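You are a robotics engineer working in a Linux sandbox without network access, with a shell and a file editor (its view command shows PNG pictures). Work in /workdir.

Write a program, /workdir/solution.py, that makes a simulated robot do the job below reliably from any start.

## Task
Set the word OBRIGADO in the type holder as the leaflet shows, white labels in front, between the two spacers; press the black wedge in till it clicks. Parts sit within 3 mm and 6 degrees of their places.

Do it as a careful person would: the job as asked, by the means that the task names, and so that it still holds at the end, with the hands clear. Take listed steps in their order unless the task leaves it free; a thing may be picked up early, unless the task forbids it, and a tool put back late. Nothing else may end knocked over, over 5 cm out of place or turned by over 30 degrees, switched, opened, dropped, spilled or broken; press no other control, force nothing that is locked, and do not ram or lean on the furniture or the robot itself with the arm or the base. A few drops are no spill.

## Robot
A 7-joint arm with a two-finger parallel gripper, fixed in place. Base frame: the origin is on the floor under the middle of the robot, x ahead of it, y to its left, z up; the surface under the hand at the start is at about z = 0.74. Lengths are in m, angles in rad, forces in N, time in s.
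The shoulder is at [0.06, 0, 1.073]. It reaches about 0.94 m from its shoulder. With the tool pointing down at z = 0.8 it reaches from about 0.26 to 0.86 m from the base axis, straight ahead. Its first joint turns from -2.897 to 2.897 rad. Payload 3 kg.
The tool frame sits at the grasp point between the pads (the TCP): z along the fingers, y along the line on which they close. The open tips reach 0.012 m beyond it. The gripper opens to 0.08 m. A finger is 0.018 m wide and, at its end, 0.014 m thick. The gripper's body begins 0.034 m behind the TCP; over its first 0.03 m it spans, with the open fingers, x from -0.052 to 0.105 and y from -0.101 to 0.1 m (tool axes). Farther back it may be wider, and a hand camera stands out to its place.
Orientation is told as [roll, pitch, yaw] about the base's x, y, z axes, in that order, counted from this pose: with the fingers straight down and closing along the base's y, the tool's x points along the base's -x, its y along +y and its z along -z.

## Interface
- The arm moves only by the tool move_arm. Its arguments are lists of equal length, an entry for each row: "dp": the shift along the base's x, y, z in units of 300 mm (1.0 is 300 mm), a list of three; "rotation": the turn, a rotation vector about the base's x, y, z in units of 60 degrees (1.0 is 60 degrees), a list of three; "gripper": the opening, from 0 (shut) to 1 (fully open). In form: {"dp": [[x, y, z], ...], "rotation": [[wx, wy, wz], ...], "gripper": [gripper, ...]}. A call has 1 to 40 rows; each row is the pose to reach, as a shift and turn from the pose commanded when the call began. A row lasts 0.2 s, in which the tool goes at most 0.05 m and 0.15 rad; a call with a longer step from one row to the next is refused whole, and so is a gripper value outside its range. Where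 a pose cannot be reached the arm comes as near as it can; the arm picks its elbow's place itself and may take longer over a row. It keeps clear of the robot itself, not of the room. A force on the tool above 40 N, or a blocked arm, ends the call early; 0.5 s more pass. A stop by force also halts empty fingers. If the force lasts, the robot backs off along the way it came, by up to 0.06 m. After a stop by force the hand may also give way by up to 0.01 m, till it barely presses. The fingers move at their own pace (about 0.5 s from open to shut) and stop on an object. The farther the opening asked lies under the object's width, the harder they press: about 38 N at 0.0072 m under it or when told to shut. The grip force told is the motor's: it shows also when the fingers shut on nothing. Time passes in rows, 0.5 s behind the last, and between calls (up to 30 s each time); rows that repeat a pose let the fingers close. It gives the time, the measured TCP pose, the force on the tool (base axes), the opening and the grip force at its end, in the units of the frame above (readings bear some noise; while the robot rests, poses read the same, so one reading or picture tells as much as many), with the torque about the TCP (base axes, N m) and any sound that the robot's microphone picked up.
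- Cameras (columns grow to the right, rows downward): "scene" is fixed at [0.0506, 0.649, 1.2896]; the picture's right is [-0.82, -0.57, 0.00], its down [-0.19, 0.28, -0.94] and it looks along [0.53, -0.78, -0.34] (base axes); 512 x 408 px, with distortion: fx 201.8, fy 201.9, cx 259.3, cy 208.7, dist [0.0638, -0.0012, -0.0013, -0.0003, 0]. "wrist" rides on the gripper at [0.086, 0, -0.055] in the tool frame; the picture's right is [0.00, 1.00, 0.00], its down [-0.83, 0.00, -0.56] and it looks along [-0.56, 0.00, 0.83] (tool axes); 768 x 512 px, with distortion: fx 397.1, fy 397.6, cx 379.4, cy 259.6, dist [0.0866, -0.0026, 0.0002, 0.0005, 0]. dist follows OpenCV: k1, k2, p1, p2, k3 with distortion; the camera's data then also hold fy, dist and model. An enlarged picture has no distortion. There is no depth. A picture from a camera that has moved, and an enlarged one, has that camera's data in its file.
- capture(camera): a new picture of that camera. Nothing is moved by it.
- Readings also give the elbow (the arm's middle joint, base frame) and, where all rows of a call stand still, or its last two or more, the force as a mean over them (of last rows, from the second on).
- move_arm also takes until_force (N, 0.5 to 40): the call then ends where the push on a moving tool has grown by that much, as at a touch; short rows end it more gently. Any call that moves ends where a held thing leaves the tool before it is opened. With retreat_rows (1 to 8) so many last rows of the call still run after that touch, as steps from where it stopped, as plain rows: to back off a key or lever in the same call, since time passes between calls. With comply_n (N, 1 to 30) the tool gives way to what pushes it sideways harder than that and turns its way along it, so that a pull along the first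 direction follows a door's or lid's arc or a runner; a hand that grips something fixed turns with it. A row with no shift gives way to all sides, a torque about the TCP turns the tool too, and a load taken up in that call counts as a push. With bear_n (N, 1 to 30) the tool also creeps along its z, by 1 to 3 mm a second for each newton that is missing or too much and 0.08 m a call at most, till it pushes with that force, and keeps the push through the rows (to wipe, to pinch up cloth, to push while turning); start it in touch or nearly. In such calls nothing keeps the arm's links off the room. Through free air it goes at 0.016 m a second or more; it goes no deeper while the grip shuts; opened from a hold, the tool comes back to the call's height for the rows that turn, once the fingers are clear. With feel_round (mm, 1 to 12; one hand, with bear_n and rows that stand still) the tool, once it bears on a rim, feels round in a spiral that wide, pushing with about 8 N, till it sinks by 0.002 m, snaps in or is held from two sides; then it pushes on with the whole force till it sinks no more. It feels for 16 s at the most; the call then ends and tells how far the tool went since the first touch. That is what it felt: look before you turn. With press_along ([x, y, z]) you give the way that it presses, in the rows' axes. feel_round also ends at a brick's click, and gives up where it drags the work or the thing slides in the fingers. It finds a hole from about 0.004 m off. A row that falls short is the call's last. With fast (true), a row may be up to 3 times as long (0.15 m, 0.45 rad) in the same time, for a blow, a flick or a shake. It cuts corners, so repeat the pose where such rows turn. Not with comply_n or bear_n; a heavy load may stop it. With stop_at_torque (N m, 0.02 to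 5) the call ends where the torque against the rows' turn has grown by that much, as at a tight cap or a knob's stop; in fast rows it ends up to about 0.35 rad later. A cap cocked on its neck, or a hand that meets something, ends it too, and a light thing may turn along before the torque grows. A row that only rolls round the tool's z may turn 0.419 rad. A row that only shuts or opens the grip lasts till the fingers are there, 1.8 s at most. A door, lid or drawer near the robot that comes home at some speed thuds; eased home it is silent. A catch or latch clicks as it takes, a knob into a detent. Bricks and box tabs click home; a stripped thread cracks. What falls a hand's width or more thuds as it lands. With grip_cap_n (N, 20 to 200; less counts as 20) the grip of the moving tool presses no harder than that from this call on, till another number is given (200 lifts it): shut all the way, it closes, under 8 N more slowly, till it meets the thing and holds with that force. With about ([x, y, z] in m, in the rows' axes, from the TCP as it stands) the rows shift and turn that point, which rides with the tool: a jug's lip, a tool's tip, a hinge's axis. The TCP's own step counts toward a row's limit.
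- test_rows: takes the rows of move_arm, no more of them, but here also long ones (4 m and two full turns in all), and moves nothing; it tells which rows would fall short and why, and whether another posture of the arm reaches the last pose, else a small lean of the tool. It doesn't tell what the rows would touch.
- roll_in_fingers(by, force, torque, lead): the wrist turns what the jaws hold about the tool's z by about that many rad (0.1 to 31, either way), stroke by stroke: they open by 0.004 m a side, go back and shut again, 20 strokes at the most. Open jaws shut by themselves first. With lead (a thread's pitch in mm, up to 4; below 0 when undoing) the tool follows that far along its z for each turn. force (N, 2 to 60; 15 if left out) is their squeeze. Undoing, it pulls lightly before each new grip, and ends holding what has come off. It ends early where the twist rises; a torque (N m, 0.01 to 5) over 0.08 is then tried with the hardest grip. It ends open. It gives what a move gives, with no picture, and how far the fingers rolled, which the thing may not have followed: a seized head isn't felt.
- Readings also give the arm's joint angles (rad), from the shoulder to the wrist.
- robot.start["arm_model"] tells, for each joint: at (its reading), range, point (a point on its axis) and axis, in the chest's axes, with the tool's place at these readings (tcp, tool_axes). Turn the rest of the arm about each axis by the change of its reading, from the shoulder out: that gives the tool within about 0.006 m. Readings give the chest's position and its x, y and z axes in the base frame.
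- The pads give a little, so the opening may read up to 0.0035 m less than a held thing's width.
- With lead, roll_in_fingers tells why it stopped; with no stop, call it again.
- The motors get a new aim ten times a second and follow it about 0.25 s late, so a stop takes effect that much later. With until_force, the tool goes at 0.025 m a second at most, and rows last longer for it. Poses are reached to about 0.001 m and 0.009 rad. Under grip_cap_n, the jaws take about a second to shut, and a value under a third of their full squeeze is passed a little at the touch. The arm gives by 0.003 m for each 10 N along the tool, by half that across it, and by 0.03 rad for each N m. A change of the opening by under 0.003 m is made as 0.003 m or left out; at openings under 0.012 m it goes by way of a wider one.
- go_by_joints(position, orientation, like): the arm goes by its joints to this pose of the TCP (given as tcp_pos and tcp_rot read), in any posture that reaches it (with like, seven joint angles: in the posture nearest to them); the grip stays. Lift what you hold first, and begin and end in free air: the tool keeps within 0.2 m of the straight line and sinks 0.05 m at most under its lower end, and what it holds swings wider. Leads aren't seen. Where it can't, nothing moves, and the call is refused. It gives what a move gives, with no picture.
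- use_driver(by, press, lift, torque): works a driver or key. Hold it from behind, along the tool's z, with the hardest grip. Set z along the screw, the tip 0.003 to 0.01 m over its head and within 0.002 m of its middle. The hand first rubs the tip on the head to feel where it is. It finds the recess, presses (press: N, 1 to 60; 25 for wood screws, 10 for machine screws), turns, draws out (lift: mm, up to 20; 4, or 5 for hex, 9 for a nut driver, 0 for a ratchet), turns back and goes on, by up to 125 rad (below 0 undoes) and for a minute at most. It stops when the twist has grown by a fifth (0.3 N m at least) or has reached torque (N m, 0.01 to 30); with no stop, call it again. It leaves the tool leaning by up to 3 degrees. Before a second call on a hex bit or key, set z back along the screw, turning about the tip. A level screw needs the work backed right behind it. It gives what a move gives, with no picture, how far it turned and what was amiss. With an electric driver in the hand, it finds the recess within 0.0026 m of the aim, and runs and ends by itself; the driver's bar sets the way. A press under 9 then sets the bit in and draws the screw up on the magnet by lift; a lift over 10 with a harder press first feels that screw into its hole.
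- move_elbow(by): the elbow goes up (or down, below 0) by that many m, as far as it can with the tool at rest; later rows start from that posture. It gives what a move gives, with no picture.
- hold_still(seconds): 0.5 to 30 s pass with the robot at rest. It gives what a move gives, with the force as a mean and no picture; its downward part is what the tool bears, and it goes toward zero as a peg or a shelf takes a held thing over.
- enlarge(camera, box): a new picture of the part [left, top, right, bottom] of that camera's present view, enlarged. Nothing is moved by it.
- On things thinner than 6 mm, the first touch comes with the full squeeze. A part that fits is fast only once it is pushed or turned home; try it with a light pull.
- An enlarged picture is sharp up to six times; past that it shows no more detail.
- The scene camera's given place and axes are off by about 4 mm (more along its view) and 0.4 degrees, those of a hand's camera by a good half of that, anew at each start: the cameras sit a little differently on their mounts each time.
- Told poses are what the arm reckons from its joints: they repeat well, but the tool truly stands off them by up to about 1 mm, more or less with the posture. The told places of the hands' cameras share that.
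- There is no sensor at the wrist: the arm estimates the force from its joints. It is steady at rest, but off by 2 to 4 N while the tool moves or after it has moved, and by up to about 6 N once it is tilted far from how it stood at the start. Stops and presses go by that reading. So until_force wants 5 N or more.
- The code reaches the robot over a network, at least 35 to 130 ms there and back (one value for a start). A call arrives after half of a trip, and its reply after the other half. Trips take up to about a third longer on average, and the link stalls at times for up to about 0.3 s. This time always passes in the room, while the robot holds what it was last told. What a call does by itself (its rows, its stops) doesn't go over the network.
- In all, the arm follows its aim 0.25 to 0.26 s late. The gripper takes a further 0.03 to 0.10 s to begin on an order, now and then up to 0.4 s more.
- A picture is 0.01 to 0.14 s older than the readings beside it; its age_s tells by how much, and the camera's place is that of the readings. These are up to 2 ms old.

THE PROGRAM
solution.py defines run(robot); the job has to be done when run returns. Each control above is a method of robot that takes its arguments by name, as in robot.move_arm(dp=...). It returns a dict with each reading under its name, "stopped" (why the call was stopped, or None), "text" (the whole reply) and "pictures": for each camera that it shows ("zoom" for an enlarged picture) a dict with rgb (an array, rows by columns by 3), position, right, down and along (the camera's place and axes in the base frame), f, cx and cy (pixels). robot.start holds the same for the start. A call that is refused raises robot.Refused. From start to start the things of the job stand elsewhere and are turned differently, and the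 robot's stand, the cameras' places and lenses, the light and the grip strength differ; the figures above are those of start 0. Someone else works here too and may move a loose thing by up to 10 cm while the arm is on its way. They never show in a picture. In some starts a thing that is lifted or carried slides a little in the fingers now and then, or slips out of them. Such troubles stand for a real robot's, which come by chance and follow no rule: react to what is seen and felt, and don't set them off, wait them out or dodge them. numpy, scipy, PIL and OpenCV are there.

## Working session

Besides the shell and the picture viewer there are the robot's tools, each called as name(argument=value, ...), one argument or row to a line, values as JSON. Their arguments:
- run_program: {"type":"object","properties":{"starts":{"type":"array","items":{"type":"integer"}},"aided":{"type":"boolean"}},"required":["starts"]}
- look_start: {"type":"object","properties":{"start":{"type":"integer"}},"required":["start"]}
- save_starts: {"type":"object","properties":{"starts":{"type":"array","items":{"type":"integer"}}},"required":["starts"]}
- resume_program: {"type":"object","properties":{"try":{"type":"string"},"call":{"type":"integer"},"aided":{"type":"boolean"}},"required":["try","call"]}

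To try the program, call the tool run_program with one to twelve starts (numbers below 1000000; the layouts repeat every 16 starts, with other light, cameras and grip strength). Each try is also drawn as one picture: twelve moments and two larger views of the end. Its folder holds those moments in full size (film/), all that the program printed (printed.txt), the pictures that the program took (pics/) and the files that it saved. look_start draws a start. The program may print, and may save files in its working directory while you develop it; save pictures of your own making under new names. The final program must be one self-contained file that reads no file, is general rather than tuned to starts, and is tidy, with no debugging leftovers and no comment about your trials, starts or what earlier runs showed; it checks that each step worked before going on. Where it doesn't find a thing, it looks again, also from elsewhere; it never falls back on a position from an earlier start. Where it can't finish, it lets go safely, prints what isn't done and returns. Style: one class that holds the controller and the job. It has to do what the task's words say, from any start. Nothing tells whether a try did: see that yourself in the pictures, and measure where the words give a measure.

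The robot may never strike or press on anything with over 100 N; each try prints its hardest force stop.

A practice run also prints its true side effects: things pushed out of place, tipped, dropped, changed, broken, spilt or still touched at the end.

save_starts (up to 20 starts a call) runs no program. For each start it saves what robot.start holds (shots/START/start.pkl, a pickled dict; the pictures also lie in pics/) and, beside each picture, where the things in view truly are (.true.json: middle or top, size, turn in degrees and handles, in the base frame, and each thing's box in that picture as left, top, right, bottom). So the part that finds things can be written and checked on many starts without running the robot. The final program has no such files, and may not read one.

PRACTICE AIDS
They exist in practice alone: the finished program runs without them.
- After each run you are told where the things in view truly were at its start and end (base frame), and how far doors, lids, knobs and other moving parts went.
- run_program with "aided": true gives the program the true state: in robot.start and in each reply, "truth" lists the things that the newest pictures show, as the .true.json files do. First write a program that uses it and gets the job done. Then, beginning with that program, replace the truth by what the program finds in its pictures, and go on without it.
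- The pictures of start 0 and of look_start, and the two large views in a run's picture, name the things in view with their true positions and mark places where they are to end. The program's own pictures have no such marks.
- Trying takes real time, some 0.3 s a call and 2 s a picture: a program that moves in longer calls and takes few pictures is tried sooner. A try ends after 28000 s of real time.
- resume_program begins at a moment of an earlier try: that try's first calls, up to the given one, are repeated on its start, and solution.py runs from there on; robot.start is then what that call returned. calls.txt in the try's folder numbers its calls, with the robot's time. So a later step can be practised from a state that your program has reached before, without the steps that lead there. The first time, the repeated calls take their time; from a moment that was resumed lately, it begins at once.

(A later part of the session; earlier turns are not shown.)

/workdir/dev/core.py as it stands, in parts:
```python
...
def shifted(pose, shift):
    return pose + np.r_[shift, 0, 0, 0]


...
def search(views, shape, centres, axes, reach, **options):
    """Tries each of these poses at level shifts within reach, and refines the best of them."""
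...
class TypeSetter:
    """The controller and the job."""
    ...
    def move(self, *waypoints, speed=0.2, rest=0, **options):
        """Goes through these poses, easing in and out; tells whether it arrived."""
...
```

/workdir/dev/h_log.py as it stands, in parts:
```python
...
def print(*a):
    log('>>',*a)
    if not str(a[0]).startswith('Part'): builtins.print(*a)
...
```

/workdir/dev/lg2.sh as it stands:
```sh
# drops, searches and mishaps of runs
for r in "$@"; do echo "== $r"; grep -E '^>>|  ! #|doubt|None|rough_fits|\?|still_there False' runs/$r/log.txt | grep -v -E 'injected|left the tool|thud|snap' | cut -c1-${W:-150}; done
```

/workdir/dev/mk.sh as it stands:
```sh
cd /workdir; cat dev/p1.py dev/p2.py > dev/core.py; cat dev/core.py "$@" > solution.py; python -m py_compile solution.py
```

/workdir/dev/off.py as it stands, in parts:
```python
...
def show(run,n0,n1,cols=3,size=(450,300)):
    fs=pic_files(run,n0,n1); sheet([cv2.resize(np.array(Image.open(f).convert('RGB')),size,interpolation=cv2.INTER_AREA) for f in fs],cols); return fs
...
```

run_program(
  starts=[8,12,4,13,6,0],
  aided=true,
)

```text
start 8: the program ran to its end; ended at 1473 s after 809 calls; force stops 0; side effects: none; picture: runs/031_start8/film.png
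truly, at the start (base frame, m): type spacer middle [0.677, 0.122, 0.749], turned -126.0 degrees; letter o type middle [0.733, -0.118, 0.76], turned -55.0 degrees; letter b type middle [0.759, 0.24, 0.76], turned -87.0 degrees; letter r type middle [0.687, -0.15, 0.76], turned -55.0 degrees; letter i type middle [0.705, 0.189, 0.76], turned -87.0 degrees; letter g type middle [0.703, 0.238, 0.76], turned -87.0 degrees; letter a type middle [0.757, 0.289, 0.76], turned -87.0 degrees; letter d type middle [0.761, 0.191, 0.76], turned -87.0 degrees; letter o type middle [0.761, -0.158, 0.76], turned -55.0 degrees; type spacer middle [0.532, 0.262, 0.749], turned -58.0 degrees; type wedge middle [0.564, 0.186, 0.748], turned 48.0 degrees; letter p type middle [0.659, -0.11, 0.76], turned -55.0 degrees; letter l type middle [0.704, -0.078, 0.76], turned -55.0 degrees; dark type rack middle [0.71, -0.134, 0.745], turned -55.0 degrees; letter u type middle [0.715, -0.19, 0.76], turned -55.0 degrees; light type rack middle [0.731, 0.239, 0.745], turned -87.0 degrees
truly, at the end (base frame, m): type spacer middle [0.593, -0.013, 0.774], turned -90.0 degrees; letter o type middle [0.593, 0.114, 0.776], turned -90.0 degrees; letter b type middle [0.593, 0.098, 0.776], turned -90.0 degrees; letter r type middle [0.593, 0.083, 0.776], turned -90.0 degrees; letter i type middle [0.593, 0.07, 0.776], turned -90.0 degrees; letter g type middle [0.593, 0.056, 0.776], turned -90.0 degrees; letter a type middle [0.593, 0.038, 0.776], turned -90.0 degrees; letter d type middle [0.593, 0.021, 0.776], turned -90.0 degrees; letter o type middle [0.593, 0.004, 0.776], turned 90.0 degrees; type spacer middle [0.593, 0.13, 0.774], turned -90.0 degrees; type wedge middle [0.593, -0.029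, 0.78], turned -90.0 degrees; letter p type middle [0.659, -0.11, 0.76], turned -55.0 degrees; letter l type middle [0.704, -0.078, 0.76], turned -55.0 degrees; dark type rack middle [0.71, -0.134, 0.745], turned -55.0 degrees; light type rack middle [0.732, 0.239, 0.745], turned -87.0 degrees; letter e type middle [0.701, 0.286, 0.76], turned -87.0 degrees
The word is set and the wedge is in.

start 12: the program ran to its end; ended at 1215 s after 675 calls; force stops 1, the hardest at 57 N; side effects: none; picture: runs/031_start12/film.png
truly, at the start (base frame, m): type spacer middle [0.518, 0.302, 0.749], turned -86.0 degrees; letter o type middle [0.745, 0.098, 0.76], turned -77.0 degrees; letter b type middle [0.732, 0.378, 0.76], turned -85.0 degrees; letter r type middle [0.691, 0.085, 0.76], turned -77.0 degrees; letter i type middle [0.681, 0.324, 0.76], turned -85.0 degrees; letter g type middle [0.676, 0.373, 0.76], turned -85.0 degrees; letter a type middle [0.728, 0.426, 0.76], turned -85.0 degrees; letter d type middle [0.736, 0.329, 0.76], turned -85.0 degrees; letter o type middle [0.756, 0.05, 0.76], turned -77.0 degrees; type spacer middle [0.512, 0.364, 0.749], turned -66.0 degrees; type wedge middle [0.482, 0.17, 0.748], turned -33.0 degrees; letter u type middle [0.702, 0.037, 0.76], turned -77.0 degrees; letter p type middle [0.679, 0.132, 0.76], turned -77.0 degrees; dark type rack middle [0.718, 0.091, 0.745], turned -77.0 degrees
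truly, at the end (base frame, m): type spacer middle [0.593, 0.28, 0.774], turned -90.0 degrees; letter o type middle [0.593, 0.264, 0.776], turned 90.0 degrees; letter b type middle [0.593, 0.248, 0.776], turned -90.0 degrees; letter r type middle [0.593, 0.233, 0.776], turned -90.0 degrees; letter i type middle [0.593, 0.22, 0.776], turned 90.0 degrees; letter g type middle [0.593, 0.206, 0.776], turned -90.0 degrees; letter a type middle [0.593, 0.188, 0.776], turned -90.0 degrees; letter d type middle [0.593, 0.171, 0.776], turned -90.0 degrees; letter o type middle [0.593, 0.154, 0.776], turned -90.0 degrees; type spacer middle [0.593, 0.138, 0.774], turned 90.0 degrees; type wedge middle [0.593, 0.121, 0.78], turned -90.0 degrees; letter p type middle [0.679, 0.132, 0.76], turned -77.0 degrees; letter l type middle [0.734, 0.145, 0.76], turned -77.0 degrees; dark type rack middle [0.718, 0.091, 0.745], turned -77.0 degrees; letter u type middle [0.702, 0.037, 0.76], turned -77.0 degrees; light type rack middle [0.704, 0.375, 0.745], turned -85.0 degrees
The word is set and the wedge is in.

start 4: the program ran to its end; ended at 1187 s after 676 calls; force stops 0; side effects: none; picture: runs/031_start4/film.png
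truly, at the start (base frame, m): type spacer middle [0.561, 0.208, 0.749], turned -124.0 degrees; letter o type middle [0.766, -0.189, 0.76], turned -79.0 degrees; letter b type middle [0.804, 0.186, 0.76], turned -82.0 degrees; letter r type middle [0.711, -0.2, 0.76], turned -79.0 degrees; letter i type middle [0.756, 0.13, 0.76], turned -82.0 degrees; letter g type middle [0.749, 0.178, 0.76], turned -82.0 degrees; letter a type middle [0.798, 0.234, 0.76], turned -82.0 degrees; letter d type middle [0.811, 0.137, 0.76], turned -82.0 degrees; letter o type middle [0.776, -0.237, 0.76], turned -79.0 degrees; type spacer middle [0.562, 0.129, 0.749], turned -109.0 degrees; type wedge middle [0.541, -0.069, 0.748], turned -109.0 degrees; clear lock plate middle [0.643, 0.415, 0.748], turned -90.0 degrees
truly, at the end (base frame, m): type spacer middle [0.643, 0.08, 0.774], turned -90.0 degrees; letter o type middle [0.643, -0.047, 0.776], turned 90.0 degrees; letter b type middle [0.643, 0.048, 0.776], turned -90.0 degrees; letter r type middle [0.643, 0.033, 0.776], turned -90.0 degrees; letter i type middle [0.643, 0.02, 0.776], turned -90.0 degrees; letter g type middle [0.643, 0.006, 0.776], turned -90.0 degrees; letter a type middle [0.643, -0.012, 0.776], turned -90.0 degrees; letter d type middle [0.643, -0.03, 0.776], turned -90.0 degrees; letter o type middle [0.643, 0.064, 0.776], turned -90.0 degrees; type spacer middle [0.643, -0.062, 0.774], turned -90.0 degrees; type wedge middle [0.643, -0.079, 0.78], turned -90.0 degrees; letter p type middle [0.701, -0.152, 0.76], turned -79.0 degrees; letter l type middle [0.756, -0.141, 0.76], turned -79.0 degrees; dark type rack middle [0.738, -0.195, 0.745], turned -79.0 degrees; light type rack middle [0.776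, 0.182, 0.745], turned -82.0 degrees; letter e type middle [0.742, 0.227, 0.76], turned -82.0 degrees
The word is set and the wedge is in.

start 13: the program ran to its end; ended at 1072 s after 648 calls; force stops 0; side effects: none; picture: runs/031_start13/film.png
truly, at the start (base frame, m): type spacer middle [0.492, -0.601, 0.749], turned -170.0 degrees; letter o type middle [0.148, -0.693, 0.76], turned -162.0 degrees; letter b type middle [0.384, -0.687, 0.76], turned -179.0 degrees; letter r type middle [0.131, -0.64, 0.76], turned -162.0 degrees; letter i type middle [0.333, -0.632, 0.76], turned -179.0 degrees; letter g type middle [0.382, -0.631, 0.76], turned -179.0 degrees; letter a type middle [0.433, -0.686, 0.76], turned -179.0 degrees; letter d type middle [0.335, -0.688, 0.76], turned -179.0 degrees; letter o type middle [0.101, -0.708, 0.76], turned -162.0 degrees; type spacer middle [0.408, -0.509, 0.749], turned 164.0 degrees; type wedge middle [0.264, -0.446, 0.748], turned -154.0 degrees
truly, at the end (base frame, m): type spacer middle [0.33, -0.543, 0.774], turned -180.0 degrees; letter o type middle [0.314, -0.543, 0.776], turned -180.0 degrees; letter b type middle [0.298, -0.543, 0.776], turned -180.0 degrees; letter r type middle [0.283, -0.543, 0.776], turned -180.0 degrees; letter i type middle [0.27, -0.543, 0.776], turned -180.0 degrees; letter g type middle [0.256, -0.543, 0.776], turned -180.0 degrees; letter a type middle [0.238, -0.543, 0.776], turned -180.0 degrees; letter d type middle [0.221, -0.543, 0.776], turned -180.0 degrees; letter o type middle [0.204, -0.543, 0.776], turned -180.0 degrees; type spacer middle [0.188, -0.543, 0.774], turned -180.0 degrees; type wedge middle [0.172, -0.543, 0.78], turned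 -180.0 degrees; letter p type middle [0.177, -0.624, 0.76], turned -162.0 degrees; letter l type middle [0.195, -0.678, 0.76], turned -162.0 degrees; letter e type middle [0.431, -0.63, 0.76], turned -179.0 degrees; light type rack middle [0.383, -0.659, 0.745], turned -179.0 degrees; dark type rack middle [0.139, -0.666, 0.745], turned -162.0 degrees
The word is set and the wedge is in.

start 6: the program ran to its end; ended at 1561 s after 894 calls; force stops 1, the hardest at 40 N; side effects: none; picture: runs/031_start6/film.png
truly, at the start (base frame, m): type spacer middle [0.435, 0.177, 0.749], turned -62.0 degrees; letter o type middle [0.711, -0.027, 0.76], turned -111.0 degrees; letter b type middle [0.761, 0.228, 0.76], turned -77.0 degrees; letter r type middle [0.658, -0.006, 0.76], turned -111.0 degrees; letter i type middle [0.717, 0.167, 0.76], turned -77.0 degrees; letter g type middle [0.706, 0.215, 0.76], turned -77.0 degrees; letter a type middle [0.749, 0.276, 0.76], turned -77.0 degrees; letter d type middle [0.772, 0.18, 0.76], turned -77.0 degrees; letter o type middle [0.693, -0.072, 0.76], turned -111.0 degrees; type spacer middle [0.524, 0.218, 0.749], turned -108.0 degrees; type wedge middle [0.487, 0.143, 0.748], turned -163.0 degrees; letter u type middle [0.641, -0.052, 0.76], turned -111.0 degrees
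truly, at the end (base frame, m): type spacer middle [0.593, 0.18, 0.774], turned -90.0 degrees; letter o type middle [0.593, 0.054, 0.776], turned -90.0 degrees; letter b type middle [0.593, 0.148, 0.776], turned -90.0 degrees; letter r type middle [0.593, 0.133, 0.776], turned -90.0 degrees; letter i type middle [0.593, 0.12, 0.776], turned -90.0 degrees; letter g type middle [0.593, 0.106, 0.776], turned -90.0 degrees; letter a type middle [0.593, 0.088, 0.776], turned -90.0 degrees; letter d type middle [0.593, 0.071, 0.776], turned -90.0 degrees; letter o type middle [0.593, 0.164, 0.776], turned -90.0 degrees; type spacer middle [0.593, 0.038, 0.774], turned -90.0 degrees; type wedge middle [0.593, 0.021, 0.78], turned -90.0 degrees; letter p type middle [0.676, 0.037, 0.76], turned -109.0 degrees; letter u type middle [0.641, -0.052, 0.76], turned -112.0 degrees; letter l type middle [0.729, 0.019, 0.76], turned -112.0 degrees; dark type rack middle [0.685, -0.017, 0.745], turned -112.0 degrees; letter e type middle [0.695, 0.263, 0.76], turned -77.0 degrees
The word is set and the wedge is in.

start 0: the program ran to its end; ended at 1056 s after 651 calls; force stops 1, the hardest at 40 N; side effects: none; picture: runs/031_start0/film.png
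truly, at the start (base frame, m): type spacer middle [0.536, 0.317, 0.749], turned -74.0 degrees; letter o type middle [0.763, -0.021, 0.76], turned -76.0 degrees; letter b type middle [0.745, 0.342, 0.76], turned -92.0 degrees; letter r type middle [0.709, -0.035, 0.76], turned -76.0 degrees; letter i type middle [0.687, 0.296, 0.76], turned -92.0 degrees; letter g type middle [0.689, 0.345, 0.76], turned -92.0 degrees; letter a type middle [0.747, 0.391, 0.76], turned -92.0 degrees; letter d type middle [0.743, 0.293, 0.76], turned -92.0 degrees; letter o type middle [0.774, -0.069, 0.76], turned -76.0 degrees; type spacer middle [0.625, 0.341, 0.749], turned 91.0 degrees; type wedge middle [0.729, 0.15, 0.748], turned 51.0 degrees; letter p type middle [0.697, 0.013, 0.76], turned -76.0 degrees
truly, at the end (base frame, m): type spacer middle [0.593, 0.23, 0.774], turned 90.0 degrees; letter o type middle [0.593, 0.214, 0.776], turned -90.0 degrees; letter b type middle [0.593, 0.198, 0.776], turned -90.0 degrees; letter r type middle [0.593, 0.183, 0.776], turned -90.0 degrees; letter i type middle [0.593, 0.17, 0.776], turned -90.0 degrees; letter g type middle [0.593, 0.156, 0.776], turned -90.0 degrees; letter a type middle [0.593, 0.138, 0.776], turned -90.0 degrees; letter d type middle [0.593, 0.121, 0.776], turned -90.0 degrees; letter o type middle [0.593, 0.104, 0.776], turned -90.0 degrees; type spacer middle [0.593, 0.088, 0.774], turned 90.0 degrees; type wedge middle [0.593, 0.071, 0.78], turned -90.0 degrees; letter p type middle [0.697, 0.013, 0.76], turned -76.0 degrees; letter l type middle [0.751, 0.026, 0.76], turned -76.0 degrees; light type rack middle [0.718, 0.343, 0.745], turned -93.0 degrees; dark type rack middle [0.736, -0.028, 0.745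], turned -76.0 degrees; letter e type middle [0.691, 0.394, 0.76], turned -92.0 degrees
The word is set and the wedge is in.
```

```bash
cd /workdir && sh dev/lg2.sh 031_start8 031_start12 031_start4 031_start13 031_start6 031_start0 | grep -v rough_fits; grep -h -c DROP runs/031*/log.txt; tail -qn1 runs/031*/log.txt
```

```text
== 031_start8
   ? straighten [-1.2  0.4  1.1  2.6  0.5  0.5 -2.2] [-0.  -0.2  0.1  2.4  0.   0.9 -0. ]
   ? straighten [-1.2  0.4  1.2  2.7  0.5  0.4 -2.2] [-0.  -0.2  0.1  2.4  0.   0.9 -0. ]
   ? straighten [-0.9  0.3  0.8  2.6  0.8  0.6 -2.4] [-0.  -0.2  0.1  2.4  0.   0.9 -0. ]
   ? straighten [-0.8  0.2  0.8  2.6  0.9  0.6 -2.5] [-0.  -0.2  0.1  2.4  0.   0.9 -0. ]
   ? straighten [-0.7  0.1  0.8  2.7 -0.3  0.3 -2.9] [-0.  -0.2  0.1  2.4  0.   0.9 -0. ]
   ? straighten [-1.3  0.6  1.2  2.7  0.2  0.5 -2. ] [-0.  -0.2  0.1  2.4  0.   0.9 -0. ]
>> The word is set and the wedge is in.
== 031_start12
   ! #389 stopped in row 7: the force on the tool passed its limit at  [] None [0.4526, 0.0673, 0.7604] [0.005, -0.002, 1.709] [1.7, 0.1, 0.7] 0.0178
   ? straighten [-1.3  0.5  1.2  2.7  0.3  0.4 -2.1] [ 0.4 -0.1  0.1  2.3  0.   0.9  0. ]
   ? straighten [ 1.   0.2 -0.8  2.7  0.4  0.3 -0.2] [ 0.4 -0.1  0.   2.3  0.   0.9  0. ]
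   ? straighten [-0.7  0.5  0.9  2.4  0.3  0.7 -2.2] [ 0.4 -0.1  0.1  2.3  0.   0.9  0. ]
>> The word is set and the wedge is in.
== 031_start4
#38 inspect (spacer) None best q -0.06 near [0.6369 0.3406 0.7637] v3 | clear lock plate d [ -5.6 -74.2   1.5] yaw -90.0 tilt 0
#49 inspect (spacer) None best q -0.06 near [0.6369 0.3406 0.7637] v3 | clear lock plate d [ -6.3 -74.6   1.9] yaw -90.0 tilt 0
   ? #272 would fall short: row 4, 5, 6, 7, 8 (row 4: the arm is stretched; short by 0.005 m and 0.105 rad; another posture of the arm reaches the las
#467 still_there False q -0.24 [-3.6 -0.5  0. ]
>> Part 10: it is no longer where it was seen.
#520 inspect (spacer) None best q 0.06 near [ 0.6495 -0.0863  0.7703] v4 | letter o type d [ -0.7 -32.1  -9.7] yaw 90.0 tilt 0
   ? straighten [ 1.2  0.5 -1.1  2.5  0.9  0.6  0.9] [ 0.1 -0.1 -0.1  2.3 -0.   0.9  0. ]
   ? straighten [-0.9  0.4  0.8  2.5  0.6  0.6 -2.3] [-0.  -0.1  0.   2.3  0.   0.9 -0. ]
>> The word is set and the wedge is in.
== 031_start13
#424 still_there False q -0.23 [-2.8  0.2  0. ]
>> Part 9: it is no longer where it was seen.
   ? straighten [ 1.7 -1.  -2.4  0.9 -0.4  1.6  0.7] [-1.1 -0.1 -0.1  2.3 -0.   0.9 -0.1]
>> The word is set and the wedge is in.
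== 031_start6
   ? straighten [ 0.9  0.2 -0.7  2.7  0.3  0.3 -0.2] [ 0.2 -0.2  0.   2.4  0.   0.9  0. ]
   ? straighten [ 1.   0.2 -0.8  2.7  0.4  0.3  1.3] [ 0.2 -0.2  0.   2.4  0.   0.9  0. ]
#172 inspect (O) None best q 0.01 near [0.5901 0.1632 0.7589] v4 | type spacer d [  0.7 -15.6  -3.3] yaw -90.0 tilt 0
>> Part 2: the O is not where it was.
#191 still_there False q -0.23 [ 3.1 -1.4  0. ]
>> Part 2: it is no longer where it was seen.
   ? straighten [-1.1  0.2  1.   2.7 -0.6  0.4 -2.7] [ 0.2 -0.2  0.   2.4  0.   0.9  0. ]
>> Part 6: it slipped out of the fingers.
>> Part 8: it slipped out of the fingers.
   ! #735 stopped in row 8: the force on the tool passed its limit at  [] None [0.4534, 0.0304, 0.758] [0.007, 0.0, 1.639] [1.4, -0.4, -0.7] 0.0194
>> The word is set and the wedge is in.
== 031_start0
   ! #185 stopped in row 2: the force on the tool passed its limit at  [] None [0.5928, 0.1886, 0.7876] [0.0, 0.009, 1.573] [0.8, -0.9, -0.3] 0.0192
   ? straighten [ 1.1  0.3 -0.7  2.3  0.4  0.7  0.1] [ 0.3 -0.2  0.   2.4  0.   0.9  0. ]
>> Part 10: the fingers did not close on it squarely.
#491 inspect (spacer) None best q -0.17 near [0.6251 0.3411 0.7501] v3 | letter e type d [-55.4 -57.    4.3] yaw -92.0 tilt 0
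>> Part 10: the spacer is not where it was.
>> The word is set and the wedge is in.
7
7
8
6
9
7
cpu 72
cpu 111
cpu 98
cpu 94
cpu 137
cpu 128
```

```bash
cd /workdir && sed -n 384,393p runs/031_start12/calls.txt | cut -c1-400; grep -n -B8 -A4 '#389' runs/031_start12/log.txt | cut -c1-220; python - <<'E'
import numpy as np
np.set_printoptions(suppress=True,precision=4,linewidth=200)
for r,n in (('031_start12',389),('031_start6',735),('031_start0',185)):
    J=np.load(f'runs/{r}/joints.npy'); print(J[(J[:,0]>n-4)&(J[:,0]<n+3)][:,:14])
E
```

```text
384 698.0 s move_arm
385 699.0 s move_arm
386 700.7 s move_arm
387 704.5 s move_arm
388 707.5 s move_arm
389 709.5 s move_arm
390 710.8 s move_arm
391 711.8 s move_arm
392 713.4 s move_arm
393 717.3 s move_arm
103->> Part 7: injected drop.
104-#368 survey rack:0.24 rack:0.14 UPLODE missing ['A']
105-#368 rough_fits A 0.30* 0.14 0.03 0.00 0.04 0.04 | [ 0.051 -0.087  0.011] t90 (15.2s)
106-#374 inspect A [0.5064 0.1506 0.7502] yaw -89 up [ 0. -1. -0.] q 0.19 v3 | letter a type d [0.4 0.6 0.2] yaw -89.0 tilt 90
107-#379 inspect A [0.5065 0.1507 0.7502] yaw -89 up [ 0. -1.  0.] q 0.34 v2 | letter a type d [0.5 0.7 0.2] yaw -89.0 tilt 90
108-#380 plan [0.513 0.151 0.76  0.    0.    0.013] play 0.014 span+0.000 goal [0.453 0.067 0.759 0.    0.    1.704]
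109-#382 still_there True q 0.37 [0.5 0.1 0. ]
110-#385 pick w 0.0178 of 0.0186
111:   ! #389 stopped in row 7: the force on the tool passed its limit at  [] None [0.4526, 0.0673, 0.7604] [0.005, -0.002, 1.709] [1.7, 0.1, 0.7] 0.0178
112-#392 put_down A [0.4542 0.0618 0.7508] yaw 8 up [ 0. -1.  0.] q 0.00
113-#396 inspect A [0.4544 0.0599 0.7504] yaw 8 up [ 0. -1. -0.] q 0.30 v2 | letter a type d [0.4 0.9 0.4] yaw 8.0 tilt 90
114-#397 plan [ 0.453  0.069  0.757 -0.     0.873  1.705] play 0.014 span+0.000 goal [ 0.453  0.069  0.762  0.    -0.611  1.705]
115-#399 still_there True q 0.50 [-0.4  0.1  0. ]
[[386.       0.5124   0.1509   0.8166   0.005    0.       0.019    0.232    0.298    0.08     2.47    -0.049    0.374    0.335 ]
 [387.       0.4531   0.0669   0.8172   0.003   -0.002    1.707   -0.234    0.166    0.354    2.716   -0.202    0.279   -1.395 ]
 [388.       0.4533   0.0668   0.7716   0.004   -0.002    1.709   -0.115    0.328    0.195    2.672   -0.386    0.162   -1.257 ]
 [389.       0.4526   0.0673   0.7604   0.005   -0.002    1.709   -0.08     0.368    0.155    2.66    -0.414    0.134   -1.234 ]
 [390.       0.4528   0.0672   0.7604   0.004   -0.002    1.709   -0.079    0.368    0.154    2.66    -0.415    0.133   -1.232 ]
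 [391.       0.4527   0.0672   0.7603   0.004   -0.002    1.709   -0.079    0.368    0.154    2.66    -0.415    0.133   -1.232 ]]
[[732.       0.5175   0.058    0.8156   0.007    0.002   -0.63     1.002    0.408   -0.775    2.48     0.702    0.456    0.253 ]
 [733.       0.4535   0.0301   0.8156   0.007    0.       1.639    0.586    0.173   -0.449    2.723    0.278    0.281   -1.763 ]
 [734.       0.4536   0.0305   0.7692   0.007    0.       1.639    0.454    0.342   -0.258    2.669    0.531    0.173   -1.955 ]
 [735.       0.4534   0.0304   0.758    0.007    0.       1.639    0.408    0.379   -0.206    2.655    0.565    0.145   -1.983 ]
 [736.       0.4534   0.0305   0.758    0.007    0.       1.639    0.407    0.379   -0.204    2.655    0.564    0.143   -1.981 ]
 [737.       0.4534   0.0304   0.7579   0.007    0.       1.639    0.407    0.379   -0.204    2.655    0.564    0.143   -1.983 ]]
[[182.       0.5942   0.1909   0.8211  -0.007    0.007    1.573    0.038    0.485    0.293    2.149   -0.283    0.539   -1.03  ]
 [183.       0.5948   0.1913   0.7955  -0.007    0.007    1.573    0.058    0.545    0.267    2.133   -0.312    0.494   -1.011 ]
 [184.       0.5948   0.1913   0.7955  -0.006    0.003    1.574    0.052    0.546    0.272    2.133   -0.309    0.494   -1.016 ]
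 [185.       0.5928   0.1886   0.7876   0.       0.009    1.573    0.056    0.56     0.264    2.131   -0.318    0.487   -1.011 ]
 [186.       0.5928   0.1886   0.7881   0.002    0.008    1.574    0.054    0.56     0.265    2.131   -0.316    0.49    -1.012 ]
 [187.       0.5927   0.1945   0.7881   0.002    0.008    1.574    0.065    0.564    0.265    2.124   -0.316    0.494   -1.002 ]]
```

```bash
cd /workdir && cp dev/core.py dev/core_ok4.py && cat > /tmp/exp.py <<'E'


import re
def run(robot):
    t=TypeSetter(robot); t.opening=0.0
    top=t.aim.copy(); top[2]=0.768; rng=np.random.default_rng(0)
    for v in (0.004,0.008,0.014,0.02):
        out=[]
        for k in range(40):
            t.move(shifted(top,rng.uniform(0,0.002)*Z),speed=0.05)
            t.move(np.r_[top[:2],0.750,top[3:]],speed=v,until_force=6)
            s=t.reading['stopped'] or ''
            m=re.search(r'limit at (\d+)',s)
            out.append(m.group(1) if m else '.' if s else 'x')
        print(v,' '.join(out),t.reading['tcp_pos'],t.reading['grip_width'])
E
sh dev/mk.sh /tmp/exp.py
```

```text
(no output)
```

resume_program(
  try="031_start12",
  call=388,
  aided=true,
)

```text
start 12: the program ran to its end; ended at 1267 s after 335 calls; force stops 21, the hardest at 66 N; side effects: type a is still touched; picture: runs/032_start12/film.png
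truly, at the start (base frame, m): type spacer middle [0.518, 0.302, 0.749], turned -86.0 degrees; letter o type middle [0.745, 0.098, 0.76], turned -77.0 degrees; letter b type middle [0.732, 0.378, 0.76], turned -85.0 degrees; letter r type middle [0.691, 0.085, 0.76], turned -77.0 degrees; letter i type middle [0.681, 0.324, 0.76], turned -85.0 degrees; letter g type middle [0.676, 0.373, 0.76], turned -85.0 degrees; letter a type middle [0.728, 0.426, 0.76], turned -85.0 degrees; letter d type middle [0.736, 0.329, 0.76], turned -85.0 degrees; letter o type middle [0.756, 0.05, 0.76], turned -77.0 degrees; type spacer middle [0.512, 0.364, 0.749], turned -66.0 degrees; type wedge middle [0.482, 0.17, 0.748], turned -33.0 degrees; letter u type middle [0.702, 0.037, 0.76], turned -77.0 degrees; letter p type middle [0.679, 0.132, 0.76], turned -77.0 degrees; dark type rack middle [0.718, 0.091, 0.745], turned -77.0 degrees
truly, at the end (base frame, m): type spacer middle [0.593, 0.28, 0.774], turned -90.0 degrees; letter o type middle [0.593, 0.264, 0.776], turned 90.0 degrees; letter b type middle [0.593, 0.248, 0.776], turned -90.0 degrees; letter r type middle [0.593, 0.233, 0.776], turned -90.0 degrees; letter i type middle [0.593, 0.219, 0.776], turned 90.0 degrees; letter g type middle [0.593, 0.205, 0.776], turned -89.0 degrees; letter a type middle [0.454, 0.06, 0.75], turned 8.0 degrees; letter d type middle [0.736, 0.329, 0.76], turned -85.0 degrees; letter o type middle [0.756, 0.05, 0.76], turned -77.0 degrees; type spacer middle [0.512, 0.364, 0.749], turned -66.0 degrees; type wedge middle [0.482, 0.17, 0.748], turned -34.0 degrees; letter p type middle [0.679, 0.132, 0.76], turned -77.0 degrees; letter u type middle [0.702, 0.037, 0.76], turned -77.0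 degrees; dark type rack middle [0.718, 0.091, 0.745], turned -77.0 degrees; letter l type middle [0.734, 0.145, 0.76], turned -77.0 degrees; light type rack middle [0.704, 0.375, 0.745], turned -85.0 degrees
0.004 . 40 . . . . . . . . . . . 40 . 59 . . . . . . . . . . . 54 . . . . . . . . . . . . [0.453, 0.0671, 0.7605] 0.0178
0.008 66 40 . . . . . . . . 40 . . . . . . 40 40 . . 40 . . . . . . 40 . . . . . 56 . . . . . [0.4537, 0.0669, 0.7596] 0.0181
0.014 . . . . . . . . . . . . . . . . . . . . . . . . . . . . . . . . . . . . . . . . [0.4531, 0.0675, 0.7572] 0.0181
0.02 . . . . . . . . . . . . . . . . . 57 40 . . . 45 . . . . 45 40 . . . 40 40 . . 65 43 . . [0.4533, 0.0681, 0.7546] 0.0181
```

```bash
cd /workdir; sh dev/mk.sh; grep -B8 -A10 'did not close' runs/031_start0/log.txt | cut -c1-200; echo; grep -B6 -A8 'did not close' runs/029_start15/log.txt | cut -c1-200; cat dev/off.py | head -80
```

```text
#446 still_there True q 0.29 [-0.3 -0.6  0. ]
#449 pick w 0.0196 of 0.0200
#454 enter_slot slot_y -0.3 dz [ 3.7 -0.1  0.7]
#459 seat_part dx -0.08
#461 check_row O:0.20[-0.1  0.3] min A:0.15[-0.1  0. ]
#465 inspect spacer [0.6251 0.3411 0.7501] yaw -89 up [ 0. -0. -1.] q 0.36 v2 | type spacer d [0.1 0.1 1.1] yaw 91.0 tilt 0
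#466 plan [0.625 0.338 0.763 0.    0.    1.59 ] play 0.014 span+0.000 goal 0
#468 still_there True q 0.29 [-0.1 -0.7  0. ]
>> Part 10: the fingers did not close on it squarely.
#485 survey rack:0.27 rack:0.14 PULE missing []
#491 inspect (spacer) None best q -0.17 near [0.6251 0.3411 0.7501] v3 | letter e type d [-55.4 -57.    4.3] yaw -92.0 tilt 0
>> Part 10: the spacer is not where it was.
#504 survey rack:0.26 rack:0.14 LEUP missing ['spacer']
#504 rough_fits spacer 0.31* 0.19 0.13 0.00 0.03 -0.00 | [-0.19  -0.047  0.01 ] t0
#508 inspect spacer [0.5481 0.3401 0.75  ] yaw 86 up [0. 0. 1.] q 0.32 v2 | type spacer d [ 1.1  0.1 -0. ] yaw 86.0 tilt 0
#512 inspect spacer [0.5482 0.3402 0.7498] yaw 86 up [-0. -0.  1.] q 0.32 v2 | type spacer d [ 1.2  0.2 -0.2] yaw 86.0 tilt 0
#513 plan [0.548 0.337 0.763 0.    0.    1.495] play 0.014 span+0.000 goal 0
#515 still_there True q 0.35 [-0.3 -0.5  0. ]
#518 pick w 0.0192 of 0.0200

#492 enter_slot slot_y 0.6 dz [ 2.8 -0.1  1.2]
#497 seat_part dx -0.28
#499 check_row O:0.18[-0.1  0.2] min B:0.17[-0.1  0.1]
#503 inspect spacer [0.6255 0.2117 0.7505] yaw 85 up [-0.  0.  1.] q 0.33 v2 | type spacer d [-0.5  0.7  1.5] yaw -95.0 tilt 0
#504 plan [0.625 0.208 0.764 0.    0.    1.478] play 0.014 span+0.000 goal 0
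#506 still_there True q 0.36 [-0.1 -0.2  0. ]
>> Part 10: the fingers did not close on it squarely.
#523 survey rack:0.25 rack:0.24 EUPL missing []
#532 inspect (spacer) None best q -0.19 near [0.6255 0.2117 0.7505] v4 | type spacer d [ 18.6 -81.9  18.9] yaw -100.0 tilt 0
>> Part 10: the spacer is not where it was.
#544 survey rack:0.24 rack:0.24 UEPL missing ['spacer']
#544 rough_fits spacer 0.19 0.26 0.17 0.06 0.01 -0.20 | 
#550 inspect (spacer) None best q -0.05 near [0.6382 0.3419 0.7658] v3 | type spacer d [27.  44.5  9.9] yaw -100.0 tilt 0
#557 inspect (spacer) None best q -0.05 near [0.6382 0.3419 0.7658] v3 | type spacer d [ 6.7 44.4 10.9] yaw -100.0 tilt 0
#564 inspect (spacer) None best q -0.10 near [0.6368 0.378  0.7566] v3 | clear lock plate d [ -9.3 -35.2   3.4] yaw -90.0 tilt 0
import sys, json, pickle, glob, numpy as np, cv2
from PIL import Image
sys.path.insert(0,'/workdir/dev')
import core
from core import *
np.set_printoptions(suppress=True,precision=4,linewidth=170)
def load_pic(f):
    j=json.load(open(f.replace('.png','.json'))); j['rgb']=np.array(Image.open(f).convert('RGB')); return j
def hand_of(pic,w=0.08):
    A=np.array([pic['right'],pic['down'],pic['along']]).T
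    C=np.array([Y,np.cross(CAMERA_ALONG,Y),CAMERA_ALONG]).T
    T=Rotation.from_matrix(A@C.T).as_matrix(); p=np.array(pic['position'])-T@CAMERA_AT
    return hand_boxes(tool_pose(p,T),w)[:4]
def img(view): return (view.rgb*255).clip(0,255).astype(np.uint8).copy()
def draw(im,view,edges,col=(0,255,0),s=1):
    for e in project(view,np.asarray(edges)).reshape(-1,2,2):
        cv2.line(im,tuple((((e[0]+.5)*s-.5)*16).astype(int).tolist()),tuple((((e[1]+.5)*s-.5)*16).astype(int).tolist()),col,1,cv2.LINE_AA,4)
def sheet(ims,cols,name='a',size=None):
    h=max(i.shape[0] for i in ims); w=max(i.shape[1] for i in ims)
    W=np.zeros((h*-(-len(ims)//cols),w*cols,3),np.uint8)
    for k,i in enumerate(ims): W[(k//cols)*h:(k//cols)*h+i.shape[0],(k%cols)*w:(k%cols)*w+i.shape[1]]=i if i.ndim==3 else i[...,None]
    if size and W.shape[1]>size: W=cv2.resize(W,(size,W.shape[0]*size//W.shape[1]),interpolation=cv2.INTER_AREA)
    Image.fromarray(W).save(f'/workdir/view/{name}.png')
def data(n): return pickle.load(open(f'/workdir/data/{n}.pkl','rb'))
def view_of(p): return make_view(p['pic'],hand_boxes(np.r_[p['pos'],p['rot']],p['w'])[:4])
def draw_shape(im,v,shape,fit,s=1,col=(0,255,0)):
    eye=unit(fit.axes.T@(v.position-fit.centre)); vis=(shape.normals@eye).max(1)>0
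    P=fit.centre+shape.points[vis]@fit.axes.T; T=shape.tangents[vis]@fit.axes.T*0.0003
    draw(im,v,np.stack([P-T,P+T],1),col,s=s)
def short(q):
    nm=q['name'].split()[1]; return nm.upper() if len(nm)==1 else nm
def pic_files(run,n0,n1):
    "pictures taken by the calls n0..n1 (call numbers as in log.txt)"
    calls=[l.split() for l in open(f'/workdir/runs/{run}/calls.txt')]
    shots=[int(c[0]) for c in calls if c[3] in ('capture','enlarge')]
    fs=sorted(f for f in glob.glob(f'/workdir/runs/{run}/pics/*.png') if not f.split('/')[-1].startswith('000'))
    assert len(fs)==len(shots),(len(fs),len(shots))
    return [f for n,f in zip(shots,fs) if n0<=n<=n1]
def show(run,n0,n1,cols=3,size=(450,300)):
    fs=pic_files(run,n0,n1); sheet([cv2.resize(np.array(Image.open(f).convert('RGB')),size,interpolation=cv2.INTER_AREA) for f in fs],cols); return fs
def state_at(run,n,tag=''):
    S,T=pickle.load(open(f'/workdir/runs/{run}/state.pkl','rb'))
    k=[k for k in S if k[0]<=n and k[1].startswith(tag)][-1]
    class Fake: start=dict(grip_width=0.08,tcp_pos=[0.45,0,1.0],tcp_rot=[0,0,0])
    t=TypeSetter(Fake()); vars(t).update(S[k]); t.can_reach=lambda *a:True
    return t,T
def views_of(run,n0,n1,t):
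    out=[]
    for f in pic_files(run,n0,n1):
        p=load_pic(f); out.append(mount_view(make_view(p,hand_of(p) if 'wrist' in f else ()),t.mount))
    return out
def desc(p): return 'None' if p is None else f"{p.name} {p.centre.round(4)} yaw {np.degrees(heading(p.axes[:,0] if abs(p.axes[2,0])<.7 else p.axes[:,2])):.0f} up {p.axes[2].round(2)} q {getattr(p,'quality',0):.2f} s {getattr(p,'score',0):.3f}"
def overlay(V,fit,size=(420,280)):
    ims=[]
    for v in V:
        im=img(v); draw_shape(im,v,SHAPES[fit.name],fit); ims.append(cv2.resize(im,size,interpolation=cv2.INTER_AREA))
    return ims
```

```bash
cd /workdir && grep -A16 '#544 survey' runs/029_start15/log.txt | cut -c1-200; grep -E 'measure_holder' runs/029_start15/log.txt; python - <<'E'
import sys; sys.path.insert(0,'dev')
from off import *
show('029_start15',533,544)
S,T=pickle.load(open('runs/029_start15/state.pkl','rb'))
for n in T:
    if 500<=n<=600:
        print(n,[(np.round(q['centre'],3).tolist(),q['tilt']) for q in T[n] if 'spacer' in q['name']])
E
```

```text
#544 survey rack:0.24 rack:0.24 UEPL missing ['spacer']
#544 rough_fits spacer 0.19 0.26 0.17 0.06 0.01 -0.20 | 
#550 inspect (spacer) None best q -0.05 near [0.6382 0.3419 0.7658] v3 | type spacer d [27.  44.5  9.9] yaw -100.0 tilt 0
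#557 inspect (spacer) None best q -0.05 near [0.6382 0.3419 0.7658] v3 | type spacer d [ 6.7 44.4 10.9] yaw -100.0 tilt 0
#564 inspect (spacer) None best q -0.10 near [0.6368 0.378  0.7566] v3 | clear lock plate d [ -9.3 -35.2   3.4] yaw -90.0 tilt 0
#569 inspect spacer [0.621  0.2999 0.7503] yaw -100 up [0. 0. 1.] q 0.30 v2 | type spacer d [0.  0.9 0.3] yaw -100.0 tilt 0
#573 inspect spacer [0.6211 0.3    0.7503] yaw 80 up [-0. -0.  1.] q 0.29 v2 | type spacer d [0.1 1.  0.3] yaw -100.0 tilt 0
#574 plan [0.62  0.297 0.764 0.    0.    1.395] play 0.014 span+0.000 goal 0
#576 still_there True q 0.43 [-0. -0.  0.]
#579 pick w 0.0193 of 0.0200
   ! DROP 0.95 [ 0.049 -0.     0.08 ]
>> Part 10: injected drop.
#596 survey rack:0.23 rack:0.23 PEUL missing ['spacer']
#596 rough_fits spacer 0.20 0.18 0.08 0.13 0.03 0.01 | 
#600 inspect spacer [ 0.6424 -0.0287  0.7948] yaw 89 up [ 1.  0. -0.] q 0.23 v2 | type spacer d [0.4 0.3 0.8] yaw 90.0 tilt 90
#604 inspect spacer [ 0.6421 -0.0286  0.7951] yaw -91 up [-1.  0. -0.] q 0.19 v2 | type spacer d [0.1 0.4 1.1] yaw 90.0 tilt 90
#605 plan [ 0.642 -0.029  0.802  0.     0.    -1.586] play 0.014 span+0.000 goal [0.503 0.071 0.754 0.    0.    1.71 ]
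#18 measure_holder True [-0.0011 -0.0006  0.0033 -0.0018  0.0002  0.0038] [0.6426 0.0005 0.7724] -90.01
500 [([0.626, 0.211, 0.749], 0), ([0.643, 0.08, 0.774], 0), ([0.759, 0.375, 0.76], 0)]
501 [([0.626, 0.211, 0.749], 0), ([0.643, 0.08, 0.774], 0), ([0.759, 0.375, 0.76], 0)]
502 [([0.626, 0.211, 0.749], 0), ([0.643, 0.08, 0.774], 0), ([0.759, 0.375, 0.76], 0)]
503 [([0.626, 0.211, 0.749], 0), ([0.643, 0.08, 0.774], 0), ([0.759, 0.375, 0.76], 0)]
504 [([0.626, 0.211, 0.749], 0), ([0.643, 0.08, 0.774], 0), ([0.759, 0.375, 0.76], 0)]
505 [([0.626, 0.211, 0.749], 0), ([0.643, 0.08, 0.774], 0), ([0.759, 0.375, 0.76], 0)]
506 [([0.626, 0.211, 0.749], 0), ([0.643, 0.08, 0.774], 0), ([0.759, 0.375, 0.76], 0)]
507 [([0.626, 0.211, 0.749], 0), ([0.643, 0.08, 0.774], 0), ([0.759, 0.375, 0.76], 0)]
508 [([0.621, 0.299, 0.75], 0), ([0.643, 0.08, 0.774], 0), ([0.759, 0.375, 0.76], 0)]
509 [([0.621, 0.299, 0.75], 0), ([0.643, 0.08, 0.774], 0), ([0.759, 0.375, 0.76], 0)]
510 [([0.621, 0.299, 0.75], 0), ([0.643, 0.08, 0.774], 0), ([0.759, 0.375, 0.76], 0)]
511 [([0.621, 0.299, 0.75], 0), ([0.643, 0.08, 0.774], 0), ([0.759, 0.375, 0.76], 0)]
512 [([0.621, 0.299, 0.75], 0), ([0.643, 0.08, 0.774], 0), ([0.759, 0.375, 0.76], 0)]
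513 [([0.621, 0.299, 0.75], 0), ([0.643, 0.08, 0.774], 0), ([0.759, 0.375, 0.76], 0)]
514 [([0.621, 0.299, 0.75], 0), ([0.643, 0.08, 0.774], 0)]
515 [([0.621, 0.299, 0.75], 0), ([0.643, 0.08, 0.774], 0)]
516 [([0.621, 0.299, 0.75], 0), ([0.643, 0.08, 0.774], 0)]
517 [([0.621, 0.299, 0.75], 0), ([0.643, 0.08, 0.774], 0)]
518 [([0.621, 0.299, 0.75], 0), ([0.643, 0.08, 0.774], 0)]
519 [([0.621, 0.299, 0.75], 0), ([0.643, 0.08, 0.774], 0)]
520 [([0.621, 0.299, 0.75], 0), ([0.643, 0.08, 0.774], 0)]
521 [([0.621, 0.299, 0.75], 0), ([0.643, 0.08, 0.774], 0)]
522 [([0.621, 0.299, 0.75], 0), ([0.643, 0.08, 0.774], 0), ([0.759, 0.375, 0.76], 0)]
523 [([0.621, 0.299, 0.75], 0), ([0.643, 0.08, 0.774], 0), ([0.759, 0.375, 0.76], 0)]
524 [([0.621, 0.299, 0.75], 0), ([0.643, 0.08, 0.774], 0), ([0.759, 0.375, 0.76], 0)]
525 [([0.621, 0.299, 0.75], 0), ([0.643, 0.08, 0.774], 0), ([0.759, 0.375, 0.76], 0)]
526 [([0.621, 0.299, 0.75], 0), ([0.643, 0.08, 0.774], 0), ([0.759, 0.375, 0.76], 0)]
527 [([0.621, 0.299, 0.75], 0), ([0.643, 0.08, 0.774], 0), ([0.759, 0.375, 0.76], 0)]
528 [([0.621, 0.299, 0.75], 0), ([0.643, 0.08, 0.774], 0), ([0.759, 0.375, 0.76], 0)]
529 [([0.621, 0.299, 0.75], 0), ([0.643, 0.08, 0.774], 0), ([0.759, 0.375, 0.76], 0)]
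530 [([0.621, 0.299, 0.75], 0), ([0.643, 0.08, 0.774], 0), ([0.759, 0.375, 0.76], 0)]
531 [([0.621, 0.299, 0.75], 0), ([0.643, 0.08, 0.774], 0), ([0.759, 0.375, 0.76], 0)]
532 [([0.621, 0.299, 0.75], 0), ([0.643, 0.08, 0.774], 0), ([0.759, 0.375, 0.76], 0)]
533 [([0.621, 0.299, 0.75], 0), ([0.643, 0.08, 0.774], 0), ([0.759, 0.375, 0.76], 0)]
534 [([0.621, 0.299, 0.75], 0), ([0.643, 0.08, 0.774], 0), ([0.759, 0.375, 0.76], 0)]
535 [([0.621, 0.299, 0.75], 0), ([0.643, 0.08, 0.774], 0)]
536 [([0.621, 0.299, 0.75], 0), ([0.643, 0.08, 0.774], 0)]
537 [([0.621, 0.299, 0.75], 0), ([0.643, 0.08, 0.774], 0)]
538 [([0.621, 0.299, 0.75], 0), ([0.643, 0.08, 0.774], 0)]
539 [([0.621, 0.299, 0.75], 0), ([0.643, 0.08, 0.774], 0)]
540 [([0.621, 0.299, 0.75], 0), ([0.643, 0.08, 0.774], 0)]
541 [([0.621, 0.299, 0.75], 0), ([0.643, 0.08, 0.774], 0)]
542 [([0.621, 0.299, 0.75], 0), ([0.643, 0.08, 0.774], 0)]
543 [([0.621, 0.299, 0.75], 0), ([0.643, 0.08, 0.774], 0), ([0.759, 0.375, 0.76], 0)]
544 [([0.621, 0.299, 0.75], 0), ([0.643, 0.08, 0.774], 0), ([0.759, 0.375, 0.76], 0)]
545 [([0.621, 0.299, 0.75], 0), ([0.643, 0.08, 0.774], 0), ([0.759, 0.375, 0.76], 0), ([0.759, 0.435, 0.76], 0)]
546 [([0.621, 0.299, 0.75], 0), ([0.643, 0.08, 0.774], 0), ([0.759, 0.375, 0.76], 0), ([0.759, 0.435, 0.76], 0)]
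547 [([0.621, 0.299, 0.75], 0), ([0.643, 0.08, 0.774], 0), ([0.759, 0.375, 0.76], 0), ([0.759, 0.435, 0.76], 0)]
548 [([0.621, 0.299, 0.75], 0), ([0.643, 0.08, 0.774], 0), ([0.759, 0.375, 0.76], 0), ([0.759, 0.435, 0.76], 0)]
549 [([0.621, 0.299, 0.75], 0), ([0.643, 0.08, 0.774], 0), ([0.759, 0.375, 0.76], 0), ([0.759, 0.435, 0.76], 0)]
550 [([0.621, 0.299, 0.75], 0), ([0.643, 0.08, 0.774], 0), ([0.759, 0.375, 0.76], 0), ([0.759, 0.435, 0.76], 0)]
551 [([0.621, 0.299, 0.75], 0), ([0.643, 0.08, 0.774], 0), ([0.759, 0.375, 0.76], 0), ([0.759, 0.435, 0.76], 0)]
552 [([0.621, 0.299, 0.75], 0), ([0.643, 0.08, 0.774], 0), ([0.759, 0.375, 0.76], 0), ([0.759, 0.435, 0.76], 0)]
553 [([0.621, 0.299, 0.75], 0), ([0.643, 0.08, 0.774], 0), ([0.759, 0.375, 0.76], 0), ([0.759, 0.435, 0.76], 0)]
554 [([0.621, 0.299, 0.75], 0), ([0.643, 0.08, 0.774], 0), ([0.759, 0.375, 0.76], 0), ([0.759, 0.435, 0.76], 0)]
555 [([0.621, 0.299, 0.75], 0), ([0.643, 0.08, 0.774], 0), ([0.759, 0.375, 0.76], 0), ([0.759, 0.435, 0.76], 0)]
556 [([0.621, 0.299, 0.75], 0), ([0.643, 0.08, 0.774], 0), ([0.759, 0.375, 0.76], 0), ([0.759, 0.435, 0.76], 0)]
557 [([0.621, 0.299, 0.75], 0), ([0.643, 0.08, 0.774], 0), ([0.759, 0.375, 0.76], 0), ([0.759, 0.435, 0.76], 0)]
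558 [([0.621, 0.299, 0.75], 0), ([0.643, 0.08, 0.774], 0), ([0.759, 0.375, 0.76], 0), ([0.759, 0.435, 0.76], 0)]
559 [([0.621, 0.299, 0.75], 0), ([0.643, 0.08, 0.774], 0), ([0.759, 0.375, 0.76], 0), ([0.759, 0.435, 0.76], 0)]
560 [([0.621, 0.299, 0.75], 0), ([0.643, 0.08, 0.774], 0), ([0.759, 0.375, 0.76], 0), ([0.759, 0.435, 0.76], 0)]
561 [([0.621, 0.299, 0.75], 0), ([0.643, 0.08, 0.774], 0), ([0.759, 0.375, 0.76], 0), ([0.759, 0.435, 0.76], 0)]
562 [([0.621, 0.299, 0.75], 0), ([0.643, 0.08, 0.774], 0), ([0.759, 0.375, 0.76], 0), ([0.759, 0.435, 0.76], 0)]
563 [([0.621, 0.299, 0.75], 0), ([0.643, 0.08, 0.774], 0), ([0.759, 0.375, 0.76], 0), ([0.759, 0.435, 0.76], 0)]
564 [([0.621, 0.299, 0.75], 0), ([0.643, 0.08, 0.774], 0), ([0.759, 0.375, 0.76], 0), ([0.759, 0.435, 0.76], 0)]
565 [([0.621, 0.299, 0.75], 0), ([0.643, 0.08, 0.774], 0), ([0.759, 0.375, 0.76], 0), ([0.759, 0.435, 0.76], 0)]
566 [([0.621, 0.299, 0.75], 0), ([0.643, 0.08, 0.774], 0), ([0.759, 0.375, 0.76], 0), ([0.759, 0.435, 0.76], 0)]
567 [([0.621, 0.299, 0.75], 0), ([0.643, 0.08, 0.774], 0), ([0.759, 0.375, 0.76], 0), ([0.759, 0.435, 0.76], 0)]
568 [([0.621, 0.299, 0.75], 0), ([0.643, 0.08, 0.774], 0), ([0.759, 0.375, 0.76], 0), ([0.759, 0.435, 0.76], 0)]
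569 [([0.621, 0.299, 0.75], 0), ([0.643, 0.08, 0.774], 0), ([0.759, 0.375, 0.76], 0), ([0.759, 0.435, 0.76], 0)]
570 [([0.621, 0.299, 0.75], 0), ([0.643, 0.08, 0.774], 0), ([0.759, 0.375, 0.76], 0), ([0.759, 0.435, 0.76], 0)]
571 [([0.621, 0.299, 0.75], 0), ([0.643, 0.08, 0.774], 0), ([0.759, 0.375, 0.76], 0), ([0.759, 0.435, 0.76], 0)]
572 [([0.621, 0.299, 0.75], 0), ([0.643, 0.08, 0.774], 0), ([0.759, 0.375, 0.76], 0), ([0.759, 0.435, 0.76], 0)]
573 [([0.621, 0.299, 0.75], 0), ([0.643, 0.08, 0.774], 0), ([0.759, 0.375, 0.76], 0), ([0.759, 0.435, 0.76], 0)]
574 [([0.621, 0.299, 0.75], 0), ([0.643, 0.08, 0.774], 0), ([0.759, 0.375, 0.76], 0), ([0.759, 0.435, 0.76], 0)]
575 [([0.621, 0.299, 0.75], 0), ([0.643, 0.08, 0.774], 0), ([0.759, 0.375, 0.76], 0), ([0.759, 0.435, 0.76], 0)]
576 [([0.621, 0.299, 0.75], 0), ([0.643, 0.08, 0.774], 0), ([0.759, 0.375, 0.76], 0), ([0.759, 0.435, 0.76], 0)]
577 [([0.621, 0.299, 0.75], 0), ([0.643, 0.08, 0.774], 0), ([0.759, 0.375, 0.76], 0), ([0.759, 0.435, 0.76], 0)]
578 [([0.621, 0.299, 0.75], 0), ([0.643, 0.08, 0.774], 0), ([0.759, 0.375, 0.76], 0), ([0.759, 0.435, 0.76], 0)]
579 [([0.621, 0.299, 0.75], 0), ([0.643, 0.08, 0.774], 0), ([0.759, 0.375, 0.76], 0), ([0.759, 0.435, 0.76], 0)]
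580 [([0.621, 0.299, 0.807], 0), ([0.643, 0.08, 0.774], 0), ([0.759, 0.375, 0.76], 0), ([0.759, 0.435, 0.76], 0)]
581 [([0.642, -0.046, 0.807], 1), ([0.643, 0.08, 0.774], 0)]
582 [([0.642, -0.029, 0.794], 90), ([0.643, 0.08, 0.774], 0)]
583 [([0.642, -0.029, 0.794], 90), ([0.643, 0.08, 0.774], 0)]
584 [([0.642, -0.029, 0.794], 90), ([0.643, 0.08, 0.774], 0)]
585 [([0.642, -0.029, 0.794], 90), ([0.643, 0.08, 0.774], 0), ([0.759, 0.375, 0.76], 0)]
586 [([0.642, -0.029, 0.794], 90), ([0.643, 0.08, 0.774], 0), ([0.759, 0.375, 0.76], 0)]
587 [([0.642, -0.029, 0.794], 90), ([0.643, 0.08, 0.774], 0)]
588 [([0.642, -0.029, 0.794], 90), ([0.643, 0.08, 0.774], 0)]
589 [([0.642, -0.029, 0.794], 90), ([0.643, 0.08, 0.774], 0)]
590 [([0.642, -0.029, 0.794], 90), ([0.643, 0.08, 0.774], 0)]
591 [([0.642, -0.029, 0.794], 90), ([0.643, 0.08, 0.774], 0)]
592 [([0.642, -0.029, 0.794], 90), ([0.643, 0.08, 0.774], 0)]
593 [([0.642, -0.029, 0.794], 90), ([0.643, 0.08, 0.774], 0)]
594 [([0.642, -0.029, 0.794], 90), ([0.643, 0.08, 0.774], 0)]
595 [([0.642, -0.029, 0.794], 90), ([0.643, 0.08, 0.774], 0), ([0.759, 0.375, 0.76], 0)]
596 [([0.642, -0.029, 0.794], 90), ([0.643, 0.08, 0.774], 0), ([0.759, 0.375, 0.76], 0)]
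597 [([0.642, -0.029, 0.794], 90), ([0.643, 0.08, 0.774], 0)]
598 [([0.642, -0.029, 0.794], 90), ([0.643, 0.08, 0.774], 0)]
599 [([0.642, -0.029, 0.794], 90), ([0.643, 0.08, 0.774], 0)]
600 [([0.642, -0.029, 0.794], 90), ([0.643, 0.08, 0.774], 0)]
```

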